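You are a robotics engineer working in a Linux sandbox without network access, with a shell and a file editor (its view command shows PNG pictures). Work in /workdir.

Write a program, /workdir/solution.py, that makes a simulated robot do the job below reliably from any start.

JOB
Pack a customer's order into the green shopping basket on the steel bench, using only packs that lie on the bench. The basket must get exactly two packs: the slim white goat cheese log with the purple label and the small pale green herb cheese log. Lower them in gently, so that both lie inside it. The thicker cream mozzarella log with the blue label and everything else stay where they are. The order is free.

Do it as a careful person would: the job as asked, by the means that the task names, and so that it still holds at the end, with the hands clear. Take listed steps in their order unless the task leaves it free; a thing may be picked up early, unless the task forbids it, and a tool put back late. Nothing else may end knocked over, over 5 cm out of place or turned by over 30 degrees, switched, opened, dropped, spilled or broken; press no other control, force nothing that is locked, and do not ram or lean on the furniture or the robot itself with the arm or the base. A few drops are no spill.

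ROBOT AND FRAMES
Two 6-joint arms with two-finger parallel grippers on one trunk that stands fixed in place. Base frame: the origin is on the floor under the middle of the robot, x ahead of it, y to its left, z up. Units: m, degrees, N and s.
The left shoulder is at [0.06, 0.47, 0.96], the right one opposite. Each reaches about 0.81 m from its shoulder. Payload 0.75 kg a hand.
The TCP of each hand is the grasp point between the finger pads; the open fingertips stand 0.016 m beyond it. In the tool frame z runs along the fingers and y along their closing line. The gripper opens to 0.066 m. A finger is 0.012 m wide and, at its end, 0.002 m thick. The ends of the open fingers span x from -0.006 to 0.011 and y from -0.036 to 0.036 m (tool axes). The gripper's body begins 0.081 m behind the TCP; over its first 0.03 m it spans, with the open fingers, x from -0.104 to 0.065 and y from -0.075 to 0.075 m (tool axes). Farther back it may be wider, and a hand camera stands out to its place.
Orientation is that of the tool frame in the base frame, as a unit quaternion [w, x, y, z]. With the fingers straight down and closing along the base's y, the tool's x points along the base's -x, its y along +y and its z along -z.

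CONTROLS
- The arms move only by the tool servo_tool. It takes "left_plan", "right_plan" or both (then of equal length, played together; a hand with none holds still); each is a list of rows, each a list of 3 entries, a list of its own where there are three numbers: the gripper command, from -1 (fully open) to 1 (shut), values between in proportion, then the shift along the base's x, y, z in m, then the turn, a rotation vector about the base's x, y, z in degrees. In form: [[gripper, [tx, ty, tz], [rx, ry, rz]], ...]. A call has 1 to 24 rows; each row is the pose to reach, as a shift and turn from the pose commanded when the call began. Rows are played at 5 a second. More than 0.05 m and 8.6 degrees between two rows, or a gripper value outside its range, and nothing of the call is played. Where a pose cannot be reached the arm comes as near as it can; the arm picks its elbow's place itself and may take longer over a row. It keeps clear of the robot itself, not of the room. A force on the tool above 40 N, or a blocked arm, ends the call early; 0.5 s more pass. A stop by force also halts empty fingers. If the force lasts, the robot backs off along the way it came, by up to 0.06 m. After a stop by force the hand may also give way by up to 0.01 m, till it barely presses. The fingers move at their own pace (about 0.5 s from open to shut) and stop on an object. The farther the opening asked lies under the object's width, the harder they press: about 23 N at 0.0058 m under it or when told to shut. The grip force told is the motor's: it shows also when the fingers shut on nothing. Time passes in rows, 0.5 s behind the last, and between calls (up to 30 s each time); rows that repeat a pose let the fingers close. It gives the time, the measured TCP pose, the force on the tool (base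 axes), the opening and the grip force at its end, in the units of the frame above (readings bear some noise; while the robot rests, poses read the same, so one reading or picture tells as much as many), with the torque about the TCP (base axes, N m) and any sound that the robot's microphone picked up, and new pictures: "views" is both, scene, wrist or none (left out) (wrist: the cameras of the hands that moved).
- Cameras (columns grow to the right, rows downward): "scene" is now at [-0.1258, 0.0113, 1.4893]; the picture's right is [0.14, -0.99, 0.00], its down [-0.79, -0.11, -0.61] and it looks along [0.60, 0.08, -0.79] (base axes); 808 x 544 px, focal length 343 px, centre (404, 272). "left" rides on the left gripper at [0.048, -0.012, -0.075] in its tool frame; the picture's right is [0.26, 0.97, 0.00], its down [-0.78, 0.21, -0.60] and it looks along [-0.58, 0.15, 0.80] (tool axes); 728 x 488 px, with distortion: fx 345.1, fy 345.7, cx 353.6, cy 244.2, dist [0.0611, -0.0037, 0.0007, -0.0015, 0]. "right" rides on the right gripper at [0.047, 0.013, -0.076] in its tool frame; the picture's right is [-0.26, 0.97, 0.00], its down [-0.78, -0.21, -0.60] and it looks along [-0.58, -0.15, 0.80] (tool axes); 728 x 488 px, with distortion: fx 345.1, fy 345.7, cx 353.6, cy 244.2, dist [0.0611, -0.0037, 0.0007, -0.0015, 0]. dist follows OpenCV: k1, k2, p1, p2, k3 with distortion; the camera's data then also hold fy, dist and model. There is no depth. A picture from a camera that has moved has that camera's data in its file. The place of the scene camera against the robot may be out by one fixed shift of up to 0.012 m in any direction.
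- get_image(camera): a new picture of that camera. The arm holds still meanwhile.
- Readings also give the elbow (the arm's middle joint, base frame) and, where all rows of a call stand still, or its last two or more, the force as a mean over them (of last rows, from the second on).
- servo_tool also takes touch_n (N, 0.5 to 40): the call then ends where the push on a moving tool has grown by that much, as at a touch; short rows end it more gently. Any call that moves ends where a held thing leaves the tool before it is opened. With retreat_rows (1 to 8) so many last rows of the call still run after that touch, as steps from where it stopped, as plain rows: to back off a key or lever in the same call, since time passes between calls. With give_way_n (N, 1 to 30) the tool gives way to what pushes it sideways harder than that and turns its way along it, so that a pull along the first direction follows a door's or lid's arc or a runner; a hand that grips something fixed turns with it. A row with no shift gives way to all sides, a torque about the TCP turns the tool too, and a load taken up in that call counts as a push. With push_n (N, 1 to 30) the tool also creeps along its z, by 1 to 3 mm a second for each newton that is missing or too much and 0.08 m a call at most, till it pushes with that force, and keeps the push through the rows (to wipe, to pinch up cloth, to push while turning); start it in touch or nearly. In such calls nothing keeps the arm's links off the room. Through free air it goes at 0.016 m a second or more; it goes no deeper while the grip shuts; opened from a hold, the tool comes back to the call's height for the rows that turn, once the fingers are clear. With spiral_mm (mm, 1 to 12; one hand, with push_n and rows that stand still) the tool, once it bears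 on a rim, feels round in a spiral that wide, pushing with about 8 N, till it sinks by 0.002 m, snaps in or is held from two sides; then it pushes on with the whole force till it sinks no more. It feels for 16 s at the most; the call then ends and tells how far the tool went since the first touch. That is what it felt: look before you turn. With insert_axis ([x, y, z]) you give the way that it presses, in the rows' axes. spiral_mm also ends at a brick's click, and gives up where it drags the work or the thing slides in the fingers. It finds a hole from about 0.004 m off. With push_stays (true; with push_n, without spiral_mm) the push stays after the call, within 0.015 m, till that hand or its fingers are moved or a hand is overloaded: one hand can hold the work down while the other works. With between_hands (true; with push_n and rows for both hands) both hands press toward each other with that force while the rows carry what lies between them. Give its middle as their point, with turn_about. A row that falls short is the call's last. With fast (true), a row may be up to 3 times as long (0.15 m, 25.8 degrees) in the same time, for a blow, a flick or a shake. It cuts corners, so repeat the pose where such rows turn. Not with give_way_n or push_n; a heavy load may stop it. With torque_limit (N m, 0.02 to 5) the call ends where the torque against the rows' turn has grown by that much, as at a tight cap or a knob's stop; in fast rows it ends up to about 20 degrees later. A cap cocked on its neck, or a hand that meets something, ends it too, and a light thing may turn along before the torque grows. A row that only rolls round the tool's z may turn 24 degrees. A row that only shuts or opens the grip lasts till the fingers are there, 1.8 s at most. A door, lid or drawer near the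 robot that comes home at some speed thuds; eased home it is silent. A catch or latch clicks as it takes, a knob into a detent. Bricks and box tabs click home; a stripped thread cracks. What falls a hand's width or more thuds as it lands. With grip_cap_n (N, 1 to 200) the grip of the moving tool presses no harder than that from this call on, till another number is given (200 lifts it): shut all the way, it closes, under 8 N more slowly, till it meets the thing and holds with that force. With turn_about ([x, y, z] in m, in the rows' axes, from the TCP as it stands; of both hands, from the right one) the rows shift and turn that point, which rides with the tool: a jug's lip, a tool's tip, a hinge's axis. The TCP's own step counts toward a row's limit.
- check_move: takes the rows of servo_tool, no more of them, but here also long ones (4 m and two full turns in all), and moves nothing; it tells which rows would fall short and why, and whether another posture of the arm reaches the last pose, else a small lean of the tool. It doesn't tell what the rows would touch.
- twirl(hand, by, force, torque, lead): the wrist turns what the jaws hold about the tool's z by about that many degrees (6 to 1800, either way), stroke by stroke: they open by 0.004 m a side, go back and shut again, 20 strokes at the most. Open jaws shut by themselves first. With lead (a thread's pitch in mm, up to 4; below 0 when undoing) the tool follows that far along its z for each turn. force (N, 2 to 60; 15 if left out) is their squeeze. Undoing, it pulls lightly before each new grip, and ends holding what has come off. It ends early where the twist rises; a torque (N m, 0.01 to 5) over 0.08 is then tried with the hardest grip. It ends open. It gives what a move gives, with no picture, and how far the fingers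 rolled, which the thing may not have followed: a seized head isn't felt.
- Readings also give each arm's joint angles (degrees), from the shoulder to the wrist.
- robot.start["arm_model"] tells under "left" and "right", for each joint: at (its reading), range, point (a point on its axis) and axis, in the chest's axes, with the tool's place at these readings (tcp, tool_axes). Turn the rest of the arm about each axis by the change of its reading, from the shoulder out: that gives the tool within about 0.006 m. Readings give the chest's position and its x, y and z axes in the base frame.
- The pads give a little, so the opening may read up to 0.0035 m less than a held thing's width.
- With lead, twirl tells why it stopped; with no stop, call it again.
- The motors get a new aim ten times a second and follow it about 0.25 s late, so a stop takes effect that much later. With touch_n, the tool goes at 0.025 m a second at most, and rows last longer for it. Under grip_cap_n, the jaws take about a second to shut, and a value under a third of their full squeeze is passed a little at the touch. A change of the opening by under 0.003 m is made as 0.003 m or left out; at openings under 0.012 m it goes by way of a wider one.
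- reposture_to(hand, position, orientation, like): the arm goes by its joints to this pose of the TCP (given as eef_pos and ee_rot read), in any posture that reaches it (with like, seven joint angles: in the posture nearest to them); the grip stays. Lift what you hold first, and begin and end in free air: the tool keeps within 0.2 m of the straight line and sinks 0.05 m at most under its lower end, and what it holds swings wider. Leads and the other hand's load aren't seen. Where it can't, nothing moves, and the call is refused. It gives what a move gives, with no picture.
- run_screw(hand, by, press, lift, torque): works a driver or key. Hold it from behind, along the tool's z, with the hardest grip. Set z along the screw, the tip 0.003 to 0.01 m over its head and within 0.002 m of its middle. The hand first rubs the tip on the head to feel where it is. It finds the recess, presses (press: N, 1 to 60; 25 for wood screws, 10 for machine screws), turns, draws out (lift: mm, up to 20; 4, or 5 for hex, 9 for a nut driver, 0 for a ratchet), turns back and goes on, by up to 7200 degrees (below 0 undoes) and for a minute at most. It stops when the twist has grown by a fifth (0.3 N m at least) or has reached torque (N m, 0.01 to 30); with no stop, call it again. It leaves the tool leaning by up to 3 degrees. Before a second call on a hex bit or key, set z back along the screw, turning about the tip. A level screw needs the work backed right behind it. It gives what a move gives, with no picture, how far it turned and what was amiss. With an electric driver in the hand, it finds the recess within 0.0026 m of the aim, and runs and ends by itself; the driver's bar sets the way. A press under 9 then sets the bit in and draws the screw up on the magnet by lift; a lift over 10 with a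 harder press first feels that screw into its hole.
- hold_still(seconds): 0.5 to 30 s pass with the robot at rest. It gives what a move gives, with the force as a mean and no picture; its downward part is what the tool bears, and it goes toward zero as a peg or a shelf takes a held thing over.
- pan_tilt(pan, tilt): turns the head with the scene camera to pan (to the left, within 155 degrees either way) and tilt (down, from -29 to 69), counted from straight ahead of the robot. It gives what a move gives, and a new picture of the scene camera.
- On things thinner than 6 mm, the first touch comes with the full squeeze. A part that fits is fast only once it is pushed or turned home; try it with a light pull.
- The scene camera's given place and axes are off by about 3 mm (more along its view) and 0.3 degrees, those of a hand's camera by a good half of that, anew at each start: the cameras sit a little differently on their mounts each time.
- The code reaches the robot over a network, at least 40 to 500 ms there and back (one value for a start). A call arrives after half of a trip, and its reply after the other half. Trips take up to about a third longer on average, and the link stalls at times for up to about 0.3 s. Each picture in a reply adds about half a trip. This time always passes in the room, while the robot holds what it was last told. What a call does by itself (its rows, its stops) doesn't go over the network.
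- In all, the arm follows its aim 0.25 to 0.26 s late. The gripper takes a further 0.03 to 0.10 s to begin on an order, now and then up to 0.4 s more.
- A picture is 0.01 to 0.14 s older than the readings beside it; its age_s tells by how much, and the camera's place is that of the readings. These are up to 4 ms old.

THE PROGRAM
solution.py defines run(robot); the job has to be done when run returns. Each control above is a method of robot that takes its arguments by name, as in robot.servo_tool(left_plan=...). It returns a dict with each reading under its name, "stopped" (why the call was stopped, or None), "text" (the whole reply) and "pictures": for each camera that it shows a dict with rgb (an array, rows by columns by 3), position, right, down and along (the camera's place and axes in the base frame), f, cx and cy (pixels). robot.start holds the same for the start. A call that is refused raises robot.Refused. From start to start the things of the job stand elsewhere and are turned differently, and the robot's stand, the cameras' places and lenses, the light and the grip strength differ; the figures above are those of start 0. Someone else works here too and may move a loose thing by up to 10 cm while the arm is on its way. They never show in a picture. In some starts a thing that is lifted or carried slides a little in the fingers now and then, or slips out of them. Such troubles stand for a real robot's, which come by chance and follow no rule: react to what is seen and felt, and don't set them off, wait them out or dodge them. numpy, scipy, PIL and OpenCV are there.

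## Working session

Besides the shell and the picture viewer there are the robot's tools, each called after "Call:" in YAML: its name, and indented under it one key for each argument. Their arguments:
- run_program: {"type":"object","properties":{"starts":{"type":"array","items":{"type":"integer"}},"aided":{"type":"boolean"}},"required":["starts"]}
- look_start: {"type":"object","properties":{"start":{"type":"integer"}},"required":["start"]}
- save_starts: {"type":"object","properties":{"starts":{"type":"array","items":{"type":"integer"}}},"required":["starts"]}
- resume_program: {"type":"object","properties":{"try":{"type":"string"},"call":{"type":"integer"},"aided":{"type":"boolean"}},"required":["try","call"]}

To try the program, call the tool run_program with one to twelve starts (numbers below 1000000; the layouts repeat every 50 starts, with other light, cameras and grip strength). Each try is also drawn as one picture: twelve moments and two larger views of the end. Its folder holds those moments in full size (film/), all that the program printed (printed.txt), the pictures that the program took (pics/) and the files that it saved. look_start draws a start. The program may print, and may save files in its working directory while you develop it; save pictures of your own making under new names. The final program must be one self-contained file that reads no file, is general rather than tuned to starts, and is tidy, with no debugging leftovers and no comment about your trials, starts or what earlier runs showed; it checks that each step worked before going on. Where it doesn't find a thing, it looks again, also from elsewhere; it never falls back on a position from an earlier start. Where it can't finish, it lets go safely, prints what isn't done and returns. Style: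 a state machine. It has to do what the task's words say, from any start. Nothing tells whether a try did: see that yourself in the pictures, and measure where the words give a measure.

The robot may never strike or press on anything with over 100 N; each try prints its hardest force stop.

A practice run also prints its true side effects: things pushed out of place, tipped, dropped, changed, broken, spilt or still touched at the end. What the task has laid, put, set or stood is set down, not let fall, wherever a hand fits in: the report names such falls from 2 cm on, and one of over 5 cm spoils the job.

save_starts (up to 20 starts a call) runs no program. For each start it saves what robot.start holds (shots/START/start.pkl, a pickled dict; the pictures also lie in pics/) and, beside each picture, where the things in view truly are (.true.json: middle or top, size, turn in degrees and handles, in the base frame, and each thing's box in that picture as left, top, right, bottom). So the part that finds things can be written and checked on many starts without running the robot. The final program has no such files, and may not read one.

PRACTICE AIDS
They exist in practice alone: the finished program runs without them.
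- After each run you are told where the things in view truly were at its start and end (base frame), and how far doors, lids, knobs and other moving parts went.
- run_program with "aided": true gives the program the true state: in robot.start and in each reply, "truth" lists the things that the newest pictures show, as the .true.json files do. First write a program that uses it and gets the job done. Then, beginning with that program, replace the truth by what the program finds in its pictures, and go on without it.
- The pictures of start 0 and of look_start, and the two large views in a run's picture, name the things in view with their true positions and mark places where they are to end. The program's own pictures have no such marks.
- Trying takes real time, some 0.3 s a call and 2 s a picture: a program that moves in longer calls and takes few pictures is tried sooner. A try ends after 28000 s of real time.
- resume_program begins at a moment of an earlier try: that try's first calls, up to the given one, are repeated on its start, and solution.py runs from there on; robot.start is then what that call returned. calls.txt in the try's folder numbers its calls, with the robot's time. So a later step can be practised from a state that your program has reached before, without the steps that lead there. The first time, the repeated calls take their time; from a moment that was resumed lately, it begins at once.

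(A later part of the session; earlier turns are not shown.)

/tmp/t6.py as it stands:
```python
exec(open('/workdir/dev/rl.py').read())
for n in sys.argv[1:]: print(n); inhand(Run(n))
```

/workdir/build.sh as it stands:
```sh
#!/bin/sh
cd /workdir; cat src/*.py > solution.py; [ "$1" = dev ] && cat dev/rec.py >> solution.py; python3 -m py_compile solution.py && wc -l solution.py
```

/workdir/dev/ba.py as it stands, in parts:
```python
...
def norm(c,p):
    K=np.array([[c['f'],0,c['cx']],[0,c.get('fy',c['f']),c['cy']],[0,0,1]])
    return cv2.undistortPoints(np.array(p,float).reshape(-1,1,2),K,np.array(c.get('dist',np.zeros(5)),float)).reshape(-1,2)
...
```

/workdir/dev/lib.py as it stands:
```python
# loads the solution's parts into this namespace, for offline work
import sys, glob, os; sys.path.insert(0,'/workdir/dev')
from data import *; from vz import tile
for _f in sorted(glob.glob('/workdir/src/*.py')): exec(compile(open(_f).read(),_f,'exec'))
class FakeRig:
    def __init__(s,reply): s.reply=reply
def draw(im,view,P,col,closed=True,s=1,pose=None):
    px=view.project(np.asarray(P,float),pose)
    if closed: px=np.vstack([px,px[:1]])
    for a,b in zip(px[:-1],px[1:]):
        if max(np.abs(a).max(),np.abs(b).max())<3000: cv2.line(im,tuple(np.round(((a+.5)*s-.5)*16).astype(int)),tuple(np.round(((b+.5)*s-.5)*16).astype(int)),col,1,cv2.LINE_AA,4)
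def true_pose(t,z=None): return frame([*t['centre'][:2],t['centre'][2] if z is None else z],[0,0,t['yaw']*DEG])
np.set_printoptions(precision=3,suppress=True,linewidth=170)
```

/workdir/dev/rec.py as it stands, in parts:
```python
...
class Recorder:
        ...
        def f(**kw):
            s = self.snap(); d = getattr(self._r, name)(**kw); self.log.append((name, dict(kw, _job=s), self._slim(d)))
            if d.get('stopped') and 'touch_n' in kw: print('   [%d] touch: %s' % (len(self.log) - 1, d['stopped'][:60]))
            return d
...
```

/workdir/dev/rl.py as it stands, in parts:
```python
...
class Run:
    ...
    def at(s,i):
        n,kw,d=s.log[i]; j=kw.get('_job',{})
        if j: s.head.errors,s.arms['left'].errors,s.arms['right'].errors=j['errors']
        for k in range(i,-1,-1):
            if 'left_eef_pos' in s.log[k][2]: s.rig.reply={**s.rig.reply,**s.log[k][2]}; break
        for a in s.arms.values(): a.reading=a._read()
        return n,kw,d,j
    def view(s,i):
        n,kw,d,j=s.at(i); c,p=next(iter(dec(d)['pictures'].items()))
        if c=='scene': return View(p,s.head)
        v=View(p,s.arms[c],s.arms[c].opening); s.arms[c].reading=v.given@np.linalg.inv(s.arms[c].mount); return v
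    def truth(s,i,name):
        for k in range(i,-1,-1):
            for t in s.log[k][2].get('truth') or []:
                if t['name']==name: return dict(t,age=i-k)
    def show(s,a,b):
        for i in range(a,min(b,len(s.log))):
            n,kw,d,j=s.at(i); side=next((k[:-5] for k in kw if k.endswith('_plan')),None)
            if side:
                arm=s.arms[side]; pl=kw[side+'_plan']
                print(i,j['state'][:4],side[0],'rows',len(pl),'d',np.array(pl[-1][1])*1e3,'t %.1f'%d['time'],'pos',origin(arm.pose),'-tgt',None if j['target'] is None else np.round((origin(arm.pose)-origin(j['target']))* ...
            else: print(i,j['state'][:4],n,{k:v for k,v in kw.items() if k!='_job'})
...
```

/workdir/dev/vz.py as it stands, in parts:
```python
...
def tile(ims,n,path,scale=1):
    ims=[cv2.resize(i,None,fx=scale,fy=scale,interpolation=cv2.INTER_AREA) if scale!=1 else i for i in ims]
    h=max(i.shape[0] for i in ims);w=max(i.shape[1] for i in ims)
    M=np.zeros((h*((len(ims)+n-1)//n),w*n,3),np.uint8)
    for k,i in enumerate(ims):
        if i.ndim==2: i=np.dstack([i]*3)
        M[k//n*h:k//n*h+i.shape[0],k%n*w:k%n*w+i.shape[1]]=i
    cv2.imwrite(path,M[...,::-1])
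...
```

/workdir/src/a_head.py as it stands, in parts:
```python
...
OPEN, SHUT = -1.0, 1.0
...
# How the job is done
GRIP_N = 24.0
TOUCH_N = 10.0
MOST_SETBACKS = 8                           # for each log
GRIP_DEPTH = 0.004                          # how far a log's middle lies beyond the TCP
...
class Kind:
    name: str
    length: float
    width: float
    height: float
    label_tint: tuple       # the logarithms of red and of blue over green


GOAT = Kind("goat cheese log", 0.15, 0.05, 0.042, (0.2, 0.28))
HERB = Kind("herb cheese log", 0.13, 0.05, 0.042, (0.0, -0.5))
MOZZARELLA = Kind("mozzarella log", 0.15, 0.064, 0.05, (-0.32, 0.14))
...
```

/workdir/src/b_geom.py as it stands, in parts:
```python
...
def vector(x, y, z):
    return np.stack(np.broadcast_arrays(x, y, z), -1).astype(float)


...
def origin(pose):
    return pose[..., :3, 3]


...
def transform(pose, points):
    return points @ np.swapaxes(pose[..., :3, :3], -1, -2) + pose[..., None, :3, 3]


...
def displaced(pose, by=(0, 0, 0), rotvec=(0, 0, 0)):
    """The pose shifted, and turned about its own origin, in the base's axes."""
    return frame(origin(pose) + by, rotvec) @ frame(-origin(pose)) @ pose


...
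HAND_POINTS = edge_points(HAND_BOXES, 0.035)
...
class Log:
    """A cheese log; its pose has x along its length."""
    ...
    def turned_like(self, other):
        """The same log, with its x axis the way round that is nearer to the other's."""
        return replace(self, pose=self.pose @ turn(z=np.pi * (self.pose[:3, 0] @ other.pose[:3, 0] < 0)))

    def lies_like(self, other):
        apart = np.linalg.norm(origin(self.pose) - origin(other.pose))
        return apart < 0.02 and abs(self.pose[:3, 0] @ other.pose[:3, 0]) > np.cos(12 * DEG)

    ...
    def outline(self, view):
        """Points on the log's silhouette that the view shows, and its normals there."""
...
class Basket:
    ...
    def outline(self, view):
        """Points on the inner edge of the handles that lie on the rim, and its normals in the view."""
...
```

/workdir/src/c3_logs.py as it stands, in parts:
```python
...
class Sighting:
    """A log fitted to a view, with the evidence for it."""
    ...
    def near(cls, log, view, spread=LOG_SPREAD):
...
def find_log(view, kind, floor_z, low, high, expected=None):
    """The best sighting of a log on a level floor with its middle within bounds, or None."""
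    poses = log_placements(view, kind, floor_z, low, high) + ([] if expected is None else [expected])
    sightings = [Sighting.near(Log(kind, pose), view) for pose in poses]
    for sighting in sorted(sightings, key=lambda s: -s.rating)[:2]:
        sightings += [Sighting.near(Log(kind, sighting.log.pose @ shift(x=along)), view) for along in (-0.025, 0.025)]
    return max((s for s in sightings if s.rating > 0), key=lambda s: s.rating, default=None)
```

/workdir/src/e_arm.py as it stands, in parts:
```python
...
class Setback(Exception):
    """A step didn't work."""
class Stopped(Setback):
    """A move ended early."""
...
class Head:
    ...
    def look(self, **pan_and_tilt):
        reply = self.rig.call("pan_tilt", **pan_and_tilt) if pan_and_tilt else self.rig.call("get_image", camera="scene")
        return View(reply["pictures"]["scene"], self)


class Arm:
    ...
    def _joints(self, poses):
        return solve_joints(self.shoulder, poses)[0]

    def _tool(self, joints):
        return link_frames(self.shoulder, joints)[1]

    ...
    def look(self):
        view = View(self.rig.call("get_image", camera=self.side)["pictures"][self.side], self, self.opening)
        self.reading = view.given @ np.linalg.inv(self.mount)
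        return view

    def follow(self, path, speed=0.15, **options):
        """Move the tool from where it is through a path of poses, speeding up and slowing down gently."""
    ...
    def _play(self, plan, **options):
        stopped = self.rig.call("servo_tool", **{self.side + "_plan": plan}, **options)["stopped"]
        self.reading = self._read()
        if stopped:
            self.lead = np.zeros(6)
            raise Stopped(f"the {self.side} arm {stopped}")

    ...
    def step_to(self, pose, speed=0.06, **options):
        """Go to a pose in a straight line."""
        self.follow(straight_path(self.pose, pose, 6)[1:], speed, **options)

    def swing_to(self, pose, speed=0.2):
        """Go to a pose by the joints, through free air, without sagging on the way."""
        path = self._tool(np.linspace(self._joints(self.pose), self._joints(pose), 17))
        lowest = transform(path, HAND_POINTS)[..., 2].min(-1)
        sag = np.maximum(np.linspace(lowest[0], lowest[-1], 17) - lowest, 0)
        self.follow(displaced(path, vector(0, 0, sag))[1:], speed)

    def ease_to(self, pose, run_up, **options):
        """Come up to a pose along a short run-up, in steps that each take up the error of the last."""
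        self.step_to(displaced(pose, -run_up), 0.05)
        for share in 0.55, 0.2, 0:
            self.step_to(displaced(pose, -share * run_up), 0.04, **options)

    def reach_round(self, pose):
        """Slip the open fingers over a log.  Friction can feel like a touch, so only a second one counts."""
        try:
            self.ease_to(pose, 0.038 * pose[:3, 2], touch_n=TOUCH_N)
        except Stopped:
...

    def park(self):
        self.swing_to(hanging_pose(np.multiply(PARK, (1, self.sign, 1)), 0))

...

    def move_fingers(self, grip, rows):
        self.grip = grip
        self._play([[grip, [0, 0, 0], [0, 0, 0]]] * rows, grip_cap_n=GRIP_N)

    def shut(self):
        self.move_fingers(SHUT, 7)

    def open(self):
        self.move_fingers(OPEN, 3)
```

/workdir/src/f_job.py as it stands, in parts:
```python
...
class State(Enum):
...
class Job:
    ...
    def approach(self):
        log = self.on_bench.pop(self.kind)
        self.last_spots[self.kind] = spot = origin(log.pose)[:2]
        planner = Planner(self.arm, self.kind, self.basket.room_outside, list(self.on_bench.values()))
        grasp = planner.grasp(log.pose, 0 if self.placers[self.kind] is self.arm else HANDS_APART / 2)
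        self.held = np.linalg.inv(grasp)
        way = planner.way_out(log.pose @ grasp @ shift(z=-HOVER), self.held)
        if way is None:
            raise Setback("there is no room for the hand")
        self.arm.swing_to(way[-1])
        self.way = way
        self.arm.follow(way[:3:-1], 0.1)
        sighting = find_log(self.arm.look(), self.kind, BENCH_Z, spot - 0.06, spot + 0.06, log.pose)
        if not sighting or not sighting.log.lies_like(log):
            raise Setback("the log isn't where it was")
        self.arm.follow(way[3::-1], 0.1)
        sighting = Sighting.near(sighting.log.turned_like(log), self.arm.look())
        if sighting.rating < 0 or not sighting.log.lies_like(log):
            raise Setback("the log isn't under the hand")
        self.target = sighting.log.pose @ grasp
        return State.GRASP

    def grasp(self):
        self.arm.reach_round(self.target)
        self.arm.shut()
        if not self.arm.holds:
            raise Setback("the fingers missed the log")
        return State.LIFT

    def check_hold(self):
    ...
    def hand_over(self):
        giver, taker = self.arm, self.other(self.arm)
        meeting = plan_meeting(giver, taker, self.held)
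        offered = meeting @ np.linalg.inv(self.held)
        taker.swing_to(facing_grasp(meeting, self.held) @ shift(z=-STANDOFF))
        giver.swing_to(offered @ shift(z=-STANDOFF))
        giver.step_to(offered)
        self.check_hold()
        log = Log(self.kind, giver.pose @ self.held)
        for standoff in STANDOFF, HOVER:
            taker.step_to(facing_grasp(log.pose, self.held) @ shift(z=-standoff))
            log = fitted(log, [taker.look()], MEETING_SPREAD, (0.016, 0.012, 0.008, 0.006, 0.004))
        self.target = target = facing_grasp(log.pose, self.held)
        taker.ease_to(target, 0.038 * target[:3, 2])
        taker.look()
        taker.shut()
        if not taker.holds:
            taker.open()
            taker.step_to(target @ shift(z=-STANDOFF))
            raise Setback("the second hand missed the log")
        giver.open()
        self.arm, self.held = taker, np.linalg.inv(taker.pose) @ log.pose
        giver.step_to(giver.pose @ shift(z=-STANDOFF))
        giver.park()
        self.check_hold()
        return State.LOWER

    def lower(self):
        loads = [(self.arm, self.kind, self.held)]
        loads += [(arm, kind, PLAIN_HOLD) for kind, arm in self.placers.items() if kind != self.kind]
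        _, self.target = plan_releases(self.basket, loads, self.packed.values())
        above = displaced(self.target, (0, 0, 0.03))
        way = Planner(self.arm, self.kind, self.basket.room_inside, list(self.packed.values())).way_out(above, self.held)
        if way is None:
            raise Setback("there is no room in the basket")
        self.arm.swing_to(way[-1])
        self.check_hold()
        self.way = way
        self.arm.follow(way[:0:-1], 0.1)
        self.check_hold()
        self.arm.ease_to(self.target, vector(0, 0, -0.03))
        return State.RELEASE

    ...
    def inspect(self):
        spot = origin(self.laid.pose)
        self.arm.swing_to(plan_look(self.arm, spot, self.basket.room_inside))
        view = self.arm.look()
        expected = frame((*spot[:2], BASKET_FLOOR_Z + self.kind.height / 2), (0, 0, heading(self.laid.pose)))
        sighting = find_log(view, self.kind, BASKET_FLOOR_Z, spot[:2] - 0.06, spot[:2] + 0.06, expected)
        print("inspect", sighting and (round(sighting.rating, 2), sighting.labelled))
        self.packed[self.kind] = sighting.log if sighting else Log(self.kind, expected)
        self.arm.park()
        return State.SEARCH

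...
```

Call:
run_program:
  starts: [11,9]
  aided: true

```text
start 11: the program ran to its end; ended at 452 s after 214 calls; force stops 0; side effects: goat log pack was let fall 3 cm into its place; picture: runs/012_start11/film.png
truly, at the start (base frame, m): goat log pack middle [0.357, 0.267, 0.821], turned 58.0 degrees; shopping basket middle [0.445, -0.111, 0.915], turned 3.0 degrees; herb log pack middle [0.42, -0.412, 0.821], turned 5.0 degrees; mozzarella log pack middle [0.39, -0.54, 0.825], turned 0.0 degrees; shopping basket left handle middle [0.283, -0.119, 1.034], turned to 90.0 degrees (shut 90.0, open -12.0); tub lid middle [0.575, -0.35, 0.885], turned -90.0 degrees; tub lid middle [0.57, -0.48, 0.851], turned -90.0 degrees; herb feta tub middle [0.57, -0.48, 0.826], turned -90.0 degrees; tub lid middle [0.58, -0.61, 0.86], turned -80.0 degrees; expired brined feta tub middle [0.575, -0.35, 0.843], turned -90.0 degrees; spare price tag middle [0.56, 0.47, 0.801], turned -90.0 degrees
truly, at the end (base frame, m): goat log pack middle [0.381, -0.125, 0.825], turned 9.0 degrees; shopping basket middle [0.445, -0.111, 0.915], turned 3.0 degrees; herb log pack middle [0.422, -0.315, 0.821], turned 2.0 degrees; mozzarella log pack middle [0.39, -0.54, 0.825], turned 0.0 degrees
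truly, parts that move: shopping basket left handle turns from 90 (shut) to -12 (open) degrees: 90 at the start, 90 to 90 on the way, 90 at the end; deli scale tare button slides from 0 (shut) to 2 (open) mm: -0 at the start, -0 to -0 on the way, -0 at the end; shopping basket right handle turns from 90 (shut) to -12 (open) degrees: 90 at the start, 90 to 90 on the way, 90 at the end; sealer switch turns from -22 (shut) to 22 (open) degrees: -22 at the start, -22 to -22 on the way, -22 at the end
h: stopped in row 4 (right hand): the force on the tool changed
   [78] touch: stopped in row 6 (right hand): the force on the tool changed
grasp: the right arm stopped in row 6 (right hand): the force on the tool changed by as much as was asked; the commanded pose now lies on the row's line, as far along as the tool got
   [92] touch: stopped in row 4 (right hand): the force on the tool changed
   [93] touch: stopped in row 5 (right hand): the force on the tool changed
grasp: the right arm stopped in row 5 (right hand): the force on the tool changed by as much as was asked; the commanded pose now lies on the row's line, as far along as the tool got
   [108] touch: stopped in row 4 (right hand): the force on the tool changed
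   [109] touch: stopped in row 6 (right hand): the force on the tool changed
grasp: the right arm stopped in row 6 (right hand): the force on the tool changed by as much as was asked; the commanded pose now lies on the row's line, as far along as the tool got
   [123] touch: stopped in row 4 (right hand): the force on the tool changed
   [124] touch: stopped in row 5 (right hand): the force on the tool changed
grasp: the right arm stopped in row 5 (right hand): the force on the tool changed by as much as was asked; the commanded pose now lies on the row's line, as far along as the tool got
   [138] touch: stopped in row 3 (right hand): the force on the tool changed
   [139] touch: stopped in row 4 (right hand): the force on the tool changed
grasp: the right arm stopped in row 4 (right hand): the force on the tool changed by as much as was asked; the commanded pose now lies on the row's line, as far along as the tool got
   [153] touch: stopped in row 4 (right hand): the force on the tool changed
   [154] touch: stopped in row 5 (right hand): the force on the tool changed
grasp: the right arm stopped in row 5 (right hand): the force on the tool changed by as much as was asked; the commanded pose now lies on the row's line, as far along as the tool got
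inspect (np.float64(0.1), np.False_)
Not done: the herb cheese log isn't in the basket.
surv1 cali4 sear38 choo44 appr44 reco49 sear53 choo56 appr56 gras61 reco64 sear68 choo71 appr71 gras76 reco79 sear83 choo86 appr86 gras91 reco94 sear98 choo101 appr101 gras106 reco110 sear114 choo117 appr117 gras122 reco125 sear129 choo132 appr132 gras137 reco140 sear144 choo147 appr147 gras152 reco155 sear159 choo159 appr159 gras164 lift169 hand177 lowe197 rele207 insp211 sear214 choo214 fini214 t=452

start 9: the program ran to its end; ended at 340 s after 166 calls; force stops 0; side effects: herb log pack broken; goat log pack is still touched; herb log pack was dropped, not set down; herb log pack was let fall 12 cm into its place; picture: runs/012_start9/film.png
truly, at the start (base frame, m): goat log pack middle [0.396, 0.233, 0.821], turned -165.0 degrees; shopping basket middle [0.47, -0.07, 0.915], turned -90.0 degrees; herb log pack middle [0.463, -0.398, 0.821], turned 50.0 degrees; shopping basket right handle middle [0.471, -0.232, 1.034], turned to 90.0 degrees (shut 90.0, open -12.0); shopping basket left handle middle [0.471, 0.092, 1.034], turned to 90.0 degrees (shut 90.0, open -12.0)
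truly, at the end (base frame, m): goat log pack middle [0.43, -0.092, 1.126], turned 98.0 degrees; shopping basket middle [0.47, -0.07, 0.915], turned -90.0 degrees; herb log pack middle [0.542, -0.448, 0.821], turned 50.0 degrees; shopping basket right handle middle [0.471, -0.232, 1.034], turned to 90.0 degrees (shut 90.0, open -12.0); shopping basket left handle middle [0.471, 0.092, 1.034], turned to 90.0 degrees (shut 90.0, open -12.0); tub lid middle [0.625, -0.35, 0.885], turned -90.0 degrees; expired brined feta tub middle [0.625, -0.35, 0.843], turned -90.0 degrees
truly, parts that move: shopping basket right handle turns from 90 (shut) to -12 (open) degrees: 90 at the start, 90 to 90 on the way, 90 at the end; shopping basket left handle turns from 90 (shut) to -12 (open) degrees: 90 at the start, 90 to 90 on the way, 90 at the end; deli scale tare button slides from 0 (shut) to 2 (open) mm: -0 at the start, -0 to -0 on the way, -0 at the end; sealer switch turns from -22 (shut) to 22 (open) degrees: -22 at the start, -22 to -22 on the way, -22 at the end
lift: the right arm stopped in row 8 (right hand): the held thing left the tool; the commanded pose is now the measured one
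lower: the right arm fell short
Not done: the herb cheese log isn't in the basket.
Not done: the goat cheese log isn't in the basket.
surv1 cali4 sear38 choo44 appr44 gras49 lift54 reco60 sear64 choo127 appr127 gras132 lift137 hand145 lowe165 reco166 fini166 t=339
```

```bash
cd /workdir && python3 /tmp/t6.py 012_start11 012_start9; cat > /tmp/t8.py <<'E'
exec(open('/workdir/dev/rl.py').read())
r=Run('012_start11'); r.show(56,64); r.show(76,79); r.show(177,208)
r=Run('012_start9'); r.show(49,61); r.show(160,166); print(r.log[165][2]['text'][-600:])
E
python3 /tmp/t8.py | cut -c1-230
```

```text
012_start11
169 LIFT l held [-11.  -0.   4.] true-est (tool) [0.3 3.6 0.2] tilt true 0 est 0 z 0.821 age 0 w 0.0497 g 20.0
172 LIFT l held [-11.  -0.   4.] true-est (tool) [-0.   3.  18.6] tilt true 0 est 1 z 0.851 age 0 w 0.0497 g 20.3
175 LIFT l held [-11.  -0.   4.] true-est (tool) [ 2.   2.5 19.6] tilt true 4 est 1 z 1.112 age 0 w 0.0497 g 20.0
180 HAND l held [-11.  -0.   4.] true-est (tool) [ 0.8 -3.2 23.4] tilt true 83 est 90 z 1.188 age 0 w 0.0497 g 20.0
195 HAND r held [-10.   2.   3.] true-est (tool) [  1.2  -1.2 -22.4] tilt true 83 est 90 z 1.185 age 0 w 0.0451 g 20.2
198 LOWE r held [-10.   2.   3.] true-est (tool) [ -3.4  -3.  -25.4] tilt true 164 est 177 z 1.155 age 0 w 0.0437 g 17.6
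201 LOWE r held [-10.   2.   3.] true-est (tool) [ -4.8  -3.3 -28.1] tilt true 164 est 179 z 0.905 age 0 w 0.0434 g 16.8
207 RELE r held [-10.   2.   3.] true-est (tool) [ -5.1  -3.1 -27.9] tilt true 164 est 179 z 0.853 age 0 w 0.0434 g 16.6
012_start9
54 LIFT r held [-0.  0.  4.] true-est (tool) [-3.1  3.3 -0.5] tilt true 0 est 0 z 0.821 age 0 w 0.0412 g 17.0
57 LIFT r held [-0.  0.  4.] true-est (tool) [-3.1  2.7  0.3] tilt true 0 est 1 z 0.870 age 0 w 0.0412 g 16.8
137 LIFT l held [-11.   0.   4.] true-est (tool) [ 3.5  4.6 -0.3] tilt true 0 est 0 z 0.821 age 0 w 0.0496 g 20.5
140 LIFT l held [-11.   0.   4.] true-est (tool) [ 3.8  5.  -0.7] tilt true 1 est 1 z 0.871 age 0 w 0.0496 g 19.8
143 LIFT l held [-11.   0.   4.] true-est (tool) [4.8 6.4 2.3] tilt true 7 est 3 z 1.128 age 0 w 0.0496 g 20.0
148 HAND l held [-11.   0.   4.] true-est (tool) [-10.1   7.3   1.2] tilt true 98 est 91 z 1.189 age 0 w 0.0496 g 20.0
163 HAND r held [-10.  -0.   2.] true-est (tool) [2.3 6.7 6. ] tilt true 98 est 92 z 1.186 age 0 w 0.0496 g 20.2
56 APPR r rows 10 d [212.677 191.08  -32.344] t 107.3 pos [ 0.43  -0.357  1.126] -tgt None F [-20.9, -3.9, -14.5] w 0.0661 g 0.0 
57 APPR r rows 12 d [   5.308   -0.083 -172.62 ] t 110.4 pos [ 0.433 -0.355  0.958] -tgt None F [1.2, -0.1, 5.8] w 0.0661 g 0.1 
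58 APPR get_image {'camera': 'right'}
59 APPR r rows 7 d [ 19.324  35.745 -81.29 ] t 113.1 pos [ 0.45  -0.321  0.872] -tgt None F [-19.5, -5.7, 0.8] w 0.0661 g 0.1 
60 APPR get_image {'camera': 'right'}
61 GRAS r rows 5 d [-10.619   3.811 -18.033] t 115.2 pos [ 0.443 -0.317  0.858] -tgt [18.9 -3.3 33.4] F [5.8, 0.1, 8.4] w 0.0661 g 0.1 
62 GRAS r rows 5 d [ -8.678   1.881 -15.182] t 116.5 pos [ 0.442 -0.318  0.861] -tgt [18.1 -3.5 36.1] F [-18.8, -4.1, 0.0] w 0.0661 g 0.0 stopped in row 3 (right hand): the force on the tool changed by as much as was asked; the co
63 GRAS r rows 14 d [-21.882   3.931 -42.279] t 118.3 pos [ 0.442 -0.317  0.859] -tgt [17.9 -2.5 34. ] F [-14.2, -4.1, -2.7] w 0.0661 g 0.1 stopped in row 6 (right hand): the force on the tool changed by as much as was asked; the 
76 GRAS r rows 4 d [ -7.211   2.775 -10.544] t 153.7 pos [ 0.444 -0.317  0.858] -tgt [20.2 -3.1 33.7] F [14.8, 2.9, 8.5] w 0.0661 g 0.0 
77 GRAS r rows 5 d [ -9.842   1.582 -15.801] t 155.3 pos [ 0.443 -0.317  0.856] -tgt [19.3 -3.2 31.4] F [-16.5, -3.6, -0.8] w 0.0661 g 0.0 stopped in row 4 (right hand): the force on the tool changed by as much as was asked; the c
78 GRAS r rows 14 d [-23.093   3.58  -37.602] t 157.0 pos [ 0.443 -0.316  0.857] -tgt [18.8 -2.3 32. ] F [-17.4, -4.2, -1.3] w 0.0661 g 0.0 stopped in row 6 (right hand): the force on the tool changed by as much as was asked; the 
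177 HAND r rows 24 d [213.262 401.583  23.446] t 393.4 pos [ 0.423 -0.142  1.19 ] -tgt [  62.  -419.8  364.4] F [1.7, -1.8, 6.0] w 0.0661 g 0.0 
178 HAND l rows 17 d [  51.845 -254.025   34.553] t 397.5 pos [0.421 0.023 1.169] -tgt [  60.5 -254.2  344. ] F [2.0, 0.7, 3.6] w 0.0497 g 19.9 
179 HAND l rows 10 d [ -6.479 -79.445  16.406] t 400.2 pos [ 0.415 -0.057  1.178] -tgt [  54.6 -334.5  353.1] F [-17.1, 17.0, -8.1] w 0.0497 g 20.0 
180 HAND get_image {'camera': 'left'}
181 HAND get_image {'camera': 'scene'}
182 HAND r rows 4 d [-4.718 -8.512 16.748] t 402.3 pos [ 0.426 -0.147  1.189] -tgt [  65.4 -424.8  364.1] F [16.1, 6.8, 1.8] w 0.0661 g 0.1 
183 HAND get_image {'camera': 'right'}
184 HAND r rows 5 d [ 4.192 27.495  1.396] t 404.2 pos [ 0.422 -0.125  1.202] -tgt [  61.8 -402.9  377. ] F [-13.6, -7.6, -4.9] w 0.0661 g 0.1 
185 HAND get_image {'camera': 'right'}
186 HAND r rows 4 d [ 5.579 16.482 -8.129] t 406.0 pos [ 0.428 -0.108  1.194] -tgt [ -0.5 -38.2  -1. ] F [-10.0, -7.5, -2.3] w 0.0661 g 0.2 
187 HAND r rows 5 d [-0.607 17.402  0.71 ] t 407.7 pos [ 0.428 -0.09   1.193] -tgt [ -0.6 -19.8  -1.7] F [-14.0, -8.8, -4.6] w 0.0661 g 0.0 
188 HAND r rows 4 d [ 0.139 12.215  1.555] t 409.1 pos [ 0.43  -0.078  1.195] -tgt [ 1.2 -8.2  0.6] F [-15.6, -9.3, -4.9] w 0.0661 g 0.2 
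189 HAND r rows 4 d [-1.3    8.285 -1.221] t 410.6 pos [ 0.426 -0.07   1.194] -tgt [-2.5  0.1 -0.7] F [-14.2, -9.1, -5.6] w 0.0661 g 0.0 
190 HAND get_image {'camera': 'right'}
191 HAND r rows 7 d [0. 0. 0.] t 413.0 pos [ 0.426 -0.069  1.194] -tgt [-2.3  1.3 -0.3] F [-9.6, -7.2, 0.0] w 0.0451 g 19.8 
192 HAND l rows 3 d [0. 0. 0.] t 414.5 pos [ 0.417 -0.058  1.179] -tgt [-11.8  11.7 -15.7] F [-2.0, 3.3, -0.7] w 0.0658 g 0.1 
193 HAND l rows 10 d [ 1.843 85.146  6.446] t 417.1 pos [0.422 0.022 1.174] -tgt [ -6.   92.  -20.3] F [17.6, -13.6, 2.7] w 0.0658 g 0.1 
194 HAND l rows 19 d [-198.294  530.453  -16.081] t 421.6 pos [0.215 0.553 1.178] -tgt [-213.2  623.   -16.3] F [10.2, 4.5, 10.9] w 0.0658 g 0.1 
195 HAND get_image {'camera': 'right'}
196 HAND get_image {'camera': 'scene'}
197 LOWE r rows 22 d [-65.227 -62.305 -59.831] t 428.2 pos [ 0.368 -0.128  1.133] -tgt [  0.2  -4.3 305. ] F [5.5, 5.5, 1.8] w 0.0437 g 17.6 
198 LOWE get_image {'camera': 'right'}
199 LOWE get_image {'camera': 'scene'}
200 LOWE r rows 16 d [   0.488    5.443 -263.242] t 432.7 pos [ 0.362 -0.128  0.88 ] -tgt [-5.3 -4.  51.8] F [2.7, 2.9, 3.8] w 0.0434 g 16.8 
201 LOWE get_image {'camera': 'right'}
202 LOWE get_image {'camera': 'scene'}
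203 LOWE r rows 5 d [  8.633   4.262 -19.56 ] t 434.9 pos [ 0.367 -0.126  0.856] -tgt [-0.9 -1.8 27.9] F [-6.0, -6.0, 1.2] w 0.0434 g 16.7 
204 LOWE r rows 4 d [ -0.8     0.743 -12.764] t 436.3 pos [ 0.368 -0.123  0.845] -tgt [ 0.   1.3 16.7] F [-5.3, -5.9, 0.4] w 0.0434 g 16.2 
205 LOWE r rows 4 d [ -0.572  -2.861 -11.629] t 437.8 pos [ 0.367 -0.125  0.835] -tgt [-0.3 -1.1  7. ] F [2.6, 3.5, 4.9] w 0.0434 g 16.1 
206 LOWE r rows 3 d [-0.356  1.531 -6.99 ] t 439.0 pos [ 0.368 -0.125  0.828] -tgt [ 0.3 -0.6  0. ] F [1.4, 2.4, 4.7] w 0.0434 g 16.6 
207 RELE get_image {'camera': 'right'}
49 GRAS r rows 4 d [ 10.266   5.88  -14.787] t 83.7 pos [ 0.46  -0.405  0.861] -tgt [-5.4 -1.3 36.1] F [-13.2, -3.1, 2.2] w 0.066 g 0.0 
50 GRAS r rows 5 d [ -0.641  -2.205 -18.659] t 85.4 pos [ 0.466 -0.404  0.846] -tgt [ 0.5 -0.3 21.1] F [5.0, 0.5, 6.5] w 0.066 g 0.0 
51 GRAS r rows 4 d [ -1.147  -0.139 -13.462] t 86.8 pos [ 0.465 -0.404  0.833] -tgt [-0.2 -0.8  8.2] F [4.5, 1.1, 5.6] w 0.066 g 0.1 
52 GRAS r rows 4 d [-0.278  2.748 -8.192] t 88.2 pos [ 0.464 -0.403  0.825] -tgt [-1.1  0.2 -0. ] F [1.9, 1.0, 5.3] w 0.066 g 0.1 
53 GRAS r rows 7 d [0. 0. 0.] t 90.5 pos [ 0.464 -0.403  0.825] -tgt [-1.2  0.  -0.6] F [4.0, 0.0, 7.2] w 0.0412 g 17.0 
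54 LIFT get_image {'camera': 'right'}
55 LIFT get_image {'camera': 'scene'}
56 LIFT r rows 10 d [ 0.696 -6.227 69.468] t 93.6 pos [ 0.458 -0.407  0.874] -tgt [-7.7 -3.5 48.8] F [-2.6, 0.8, -11.6] w 0.0412 g 16.8 
57 LIFT get_image {'camera': 'right'}
58 LIFT get_image {'camera': 'scene'}
59 LIFT r rows 15 d [ -4.177  -0.131 247.276] t 96.8 pos [ 0.463 -0.415  1.002] -tgt [ -2.4 -11.3 176.6] F [-5.1, -0.7, -3.5] w 0.0 g 15.8 stopped in row 8 (right hand): the held thing left the tool; the commanded pose is now the 
60 RECO r rows 3 d [0. 0. 0.] t 98.5 pos [ 0.463 -0.414  1.002] -tgt [ -2.4 -11.  176.8] F [-4.1, -0.7, -4.1] w 0.066 g 0.1 
160 HAND l rows 3 d [0. 0. 0.] t 326.9 pos [0.428 0.062 1.205] -tgt [16.  15.3 24. ] F [1.2, 0.2, 0.3] w 0.0656 g 0.0 
161 HAND l rows 10 d [-9.201 84.591  1.437] t 329.5 pos [0.422 0.144 1.203] -tgt [10.7 97.1 22.3] F [13.8, -8.0, 2.3] w 0.0656 g 0.0 
162 HAND l rows 23 d [-197.036  415.926  -32.997] t 334.7 pos [0.217 0.552 1.171] -tgt [-194.8  505.    -9.5] F [9.0, 2.9, 7.4] w 0.0656 g 0.1 
163 HAND get_image {'camera': 'right'}
164 HAND get_image {'camera': 'scene'}
165 LOWE r rows 15 d [  45.344 -219.451  -35.581] t 339.4 pos [ 0.433 -0.1    1.128] -tgt [-45.1  52.8 300.6] F [-2.0, -1.5, 0.1] w 0.0496 g 20.1 
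1.1271]
right_ee_rot: [-0.12, 0.774, -0.605, -0.142]
right_wrist_force: [-2.0, -1.5, 0.1]
right_moment: [-0.11, 0.17, 0.07]
right_width: 0.0496
right_gripper_force: 20.1
right_joint angles: [38.6, 42.5, 0.0, 12.5, 20.8, 113.5, -55.2]
right_elbow: [0.253, -0.316, 1.1408]
right hand out of reach, approached as far as the arm can: row 12 (row 12: the arm is stretched; short by 0.017 m and 5.0 degrees)
right joints allow a turn about the tool's z of: [230.0, -120.0]
chest position: [0.0001, -0.0001, 0.9601]
chest axes: [[1.0, 0.0, 0.0], [0.0, 1.0, 0.0], [0.0, 0.0, 1.0]]
head pan, tilt: [0.0, 46.9]
```

View /workdir/runs/012_start9/film.png

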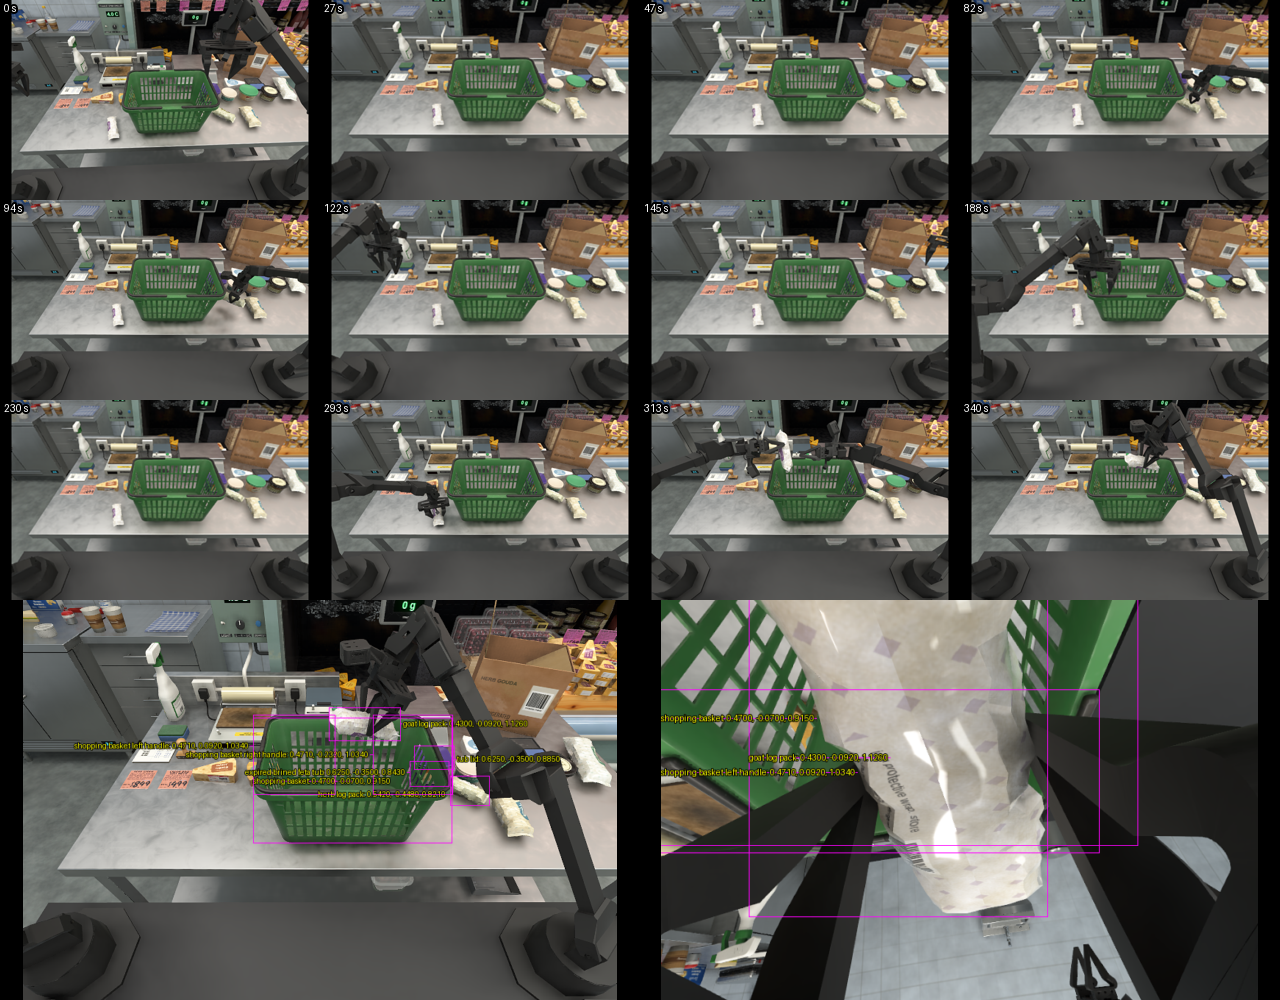

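```bash
cd /workdir && cat > /tmp/t9.py <<'E'
exec(open('/workdir/dev/rl.py').read())
for name in ('010_start1','011_start11','011_start9'):
    r=Run(name)
    for i in (39,46,48,51,54): print(name,i,r.log[i][0],(r.truth(i,TN[HERB]) or {}).get('centre'),end=' | ')
    print()
r=Run('012_start9'); ims=[]
for i in range(64,100):
    n,kw,d,j=r.at(i)
    if n=='get_image' and kw['camera']=='right':
        v=r.view(i); t=r.truth(i,TN[HERB]); s=Sighting.near(Log(HERB,true_pose(t)),v); f=find_log(v,HERB,.8,(.3,-.6),(.7,-.2))
        print(i,t['centre'],t['tilt'],t['age'],'at truth: out %.2f pale %.2f own %.3f for %.3f'%(s.outline,s.pale,s.own,s.foreign),f and origin(f.log.pose))
        im=v.rgb.copy(); draw(im,v,transform(s.log.pose,s.log.outline(v)[0]),(255,0,0)) if len(s.log.outline(v)[0]) else 0; ims.append(im)
tile(ims[:4],2,'/tmp/o.png',0.9)
Z=[]
for name in glob.glob('runs/01[0-2]_*'):
    r=Run(name[5:])
    for n,kw,d in r.log[1:]:
        if n=='servo_tool' and kw['_job']['state']=='GRASP' and not d['stopped']: Z.append(d[kw['_job']['arm']+'_wrist_force'][2])
print(np.sort(Z)[-12:],len(Z))
E
python3 /tmp/t9.py
```

```text
010_start1 39 get_image [0.339, -0.388, 0.821] | 010_start1 46 get_image [0.339, -0.388, 0.821] | 010_start1 48 get_image [0.439, -0.388, 0.821] | 010_start1 51 servo_tool [0.439, -0.388, 0.821] | 010_start1 54 get_image [0.439, -0.388, 0.821] | 
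011_start11 39 get_image [0.42, -0.412, 0.821] | 011_start11 46 get_image [0.42, -0.412, 0.821] | 011_start11 48 get_image [0.366, -0.391, 0.821] | 011_start11 51 servo_tool [0.366, -0.391, 0.821] | 011_start11 54 get_image [0.366, -0.391, 0.821] | 
011_start9 39 get_image [0.463, -0.398, 0.821] | 011_start9 46 get_image [0.463, -0.398, 0.821] | 011_start9 48 get_image [0.412, -0.352, 0.821] | 011_start9 51 servo_tool [0.393, -0.335, 0.821] | 011_start9 54 get_image [0.393, -0.335, 0.821] | 
65 [0.542, -0.448, 0.821] 180 0 at truth: out 0.38 pale 0.91 own 0.000 for 0.000 None
68 [0.542, -0.448, 0.821] 180 0 at truth: out 0.32 pale 0.81 own 0.000 for 0.000 None
74 [0.542, -0.448, 0.821] 180 0 at truth: out 0.26 pale 0.76 own 0.000 for 0.000 None
80 [0.542, -0.448, 0.821] 180 0 at truth: out 0.25 pale 0.00 own 0.000 for 0.000 None
86 [0.542, -0.448, 0.821] 180 0 at truth: out 0.31 pale 0.87 own 0.000 for 0.005 None
98 [0.542, -0.448, 0.821] 180 0 at truth: out 0.32 pale 0.81 own 0.000 for 0.000 None
[ 7.2  7.2  7.3  7.5  7.7  7.9  7.9  8.4  8.5  9.9 10.8 10.9] 63
```

View /tmp/o.png

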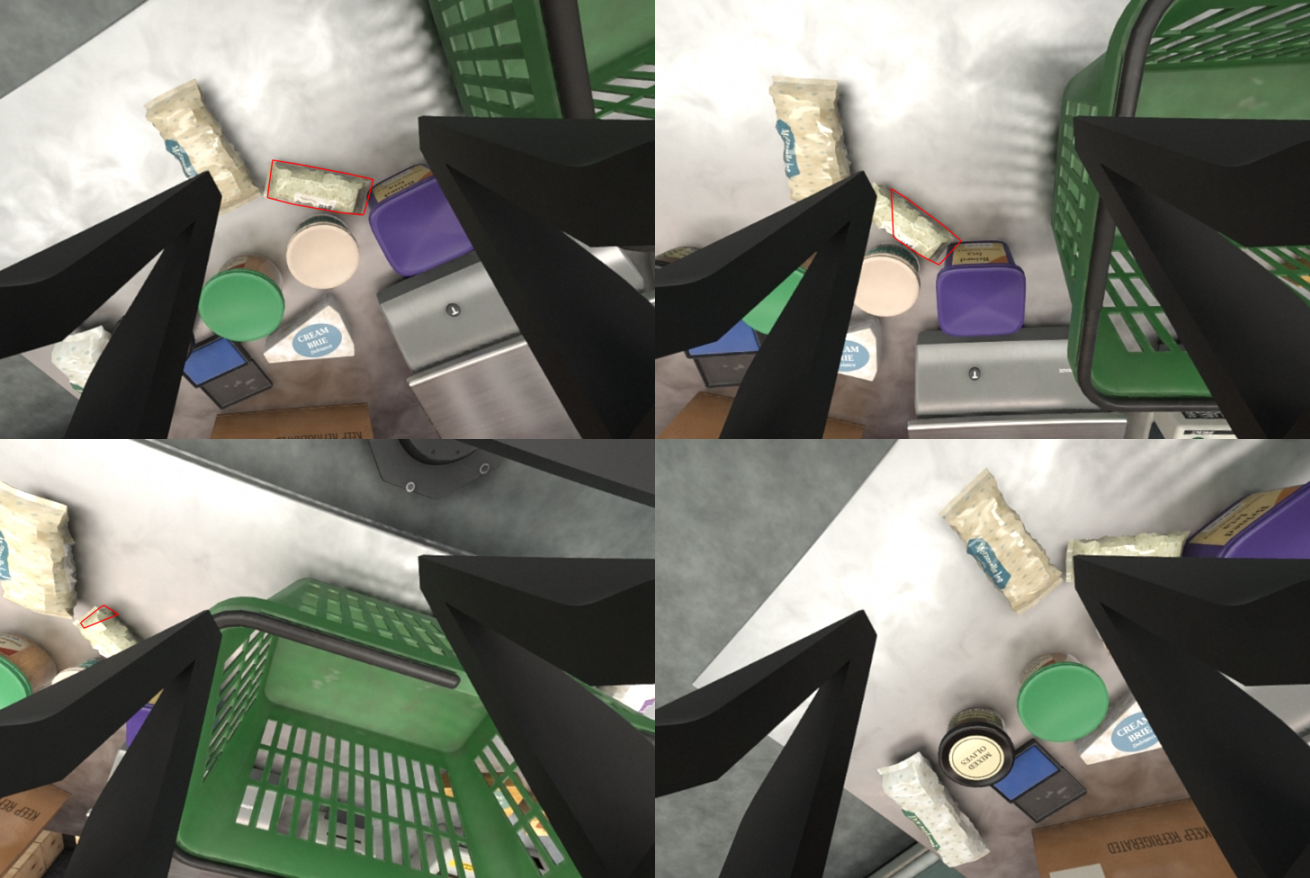

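```bash
cd /workdir && python3 - <<'E'
s=open('src/a_head.py').read()
s=s.replace('GRIP_N = 24.0\nTOUCH_N = 10.0\n','CONTACT_N = 16.0                            # an upward push that is more than the joints\' friction\n')
s=s.replace('''    label_tint: tuple       # the logarithms of red and of blue over green
''','''    label_tint: tuple       # the logarithms of red and of blue over green
    grip_n: float = 0.0
''')
s=s.replace('(0.2, 0.28))','(0.2, 0.28), grip_n=11.0)').replace('(0.0, -0.5))','(0.0, -0.5), grip_n=6.0)')
open('src/a_head.py','w').write(s)

s=open('src/e_arm.py').read()
a=s.index('    def swing_to'); b=s.index('    def park')
s=s[:a]+'''    def swing_to(self, pose, speed=0.2):
        """Go to a pose by the joints, through free air, without sagging on the way."""
        joints = np.linspace(self._joints(self.pose), self._joints(pose), 17)
        path = self._tool(joints)
        lowest = transform(path, HAND_POINTS)[..., 2].min(-1)
        sag = np.maximum(np.linspace(lowest[0], lowest[-1], 17) - lowest, 0)
        joints[:, 1] -= sag / np.linalg.norm((origin(path) - self.shoulder)[:, :2], axis=1)
        self.follow(self._tool(joints[1:]), speed)

    def ease_to(self, pose, direction, standoffs, limit_n=np.inf):
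        """Come up to a pose in short steps, each of which takes up the error of the last."""
        for standoff in standoffs:
            self.step_to(displaced(pose, -standoff * np.asarray(direction)), 0.04)
            if self.rig.reply[self.side + "_wrist_force"][2] > limit_n:
                raise Stopped(f"the {self.side} hand came down on something")

'''+s[b:]
a=s.index('    def move_fingers')
s=s[:a]+'''    def shut(self, grip_n):
        self.grip = SHUT
        self._play([[SHUT, [0, 0, 0], [0, 0, 0]]] * 7, grip_cap_n=grip_n)

    def open(self):
        self.grip = OPEN
        self._play([[OPEN, [0, 0, 0], [0, 0, 0]]] * 3)
'''
open('src/e_arm.py','w').write(s)

s=open('src/f_job.py').read()
a=s.index('        self.arm.follow(way[3::-1], 0.1)'); b=s.index('        if not self.arm.holds:\n            raise Setback("the fingers missed')
s=s[:a]+'''        self.arm.follow(way[3::-1], 0.1)
        self.log = sighting.log.turned_like(log)
        return State.GRASP

    def grasp(self):
        for standoffs in (0.045, 0.036), (0.027, 0.018, 0.009, 0):
            sighting = Sighting.near(self.log, self.arm.look())
            if sighting.rating < 0 or not sighting.log.lies_like(self.log):
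                raise Setback("the log isn't under the hand")
            self.log = sighting.log
            self.target = self.log.pose @ np.linalg.inv(self.held)
            self.arm.ease_to(self.target, self.target[:3, 2], standoffs, CONTACT_N)
        self.arm.shut(self.kind.grip_n)
'''+s[b:]
s=s.replace("taker.ease_to(target, 0.038 * target[:3, 2])","taker.ease_to(target, target[:3, 2], (0.04, 0.025, 0.01, 0))").replace("taker.shut()","taker.shut(self.kind.grip_n)")
s=s.replace("self.arm.ease_to(self.target, vector(0, 0, -0.03))","self.arm.ease_to(self.target, (0, 0, -1), (0.03, 0.016, 0.006, 0))")
s=s.replace('''        print("inspect", sighting and (round(sighting.rating, 2), sighting.labelled))\n''','''        if not sighting: print("inspect: not seen")\n''')
open('src/f_job.py','w').write(s)
E
./build.sh dev
```

```text
1264 solution.py
```

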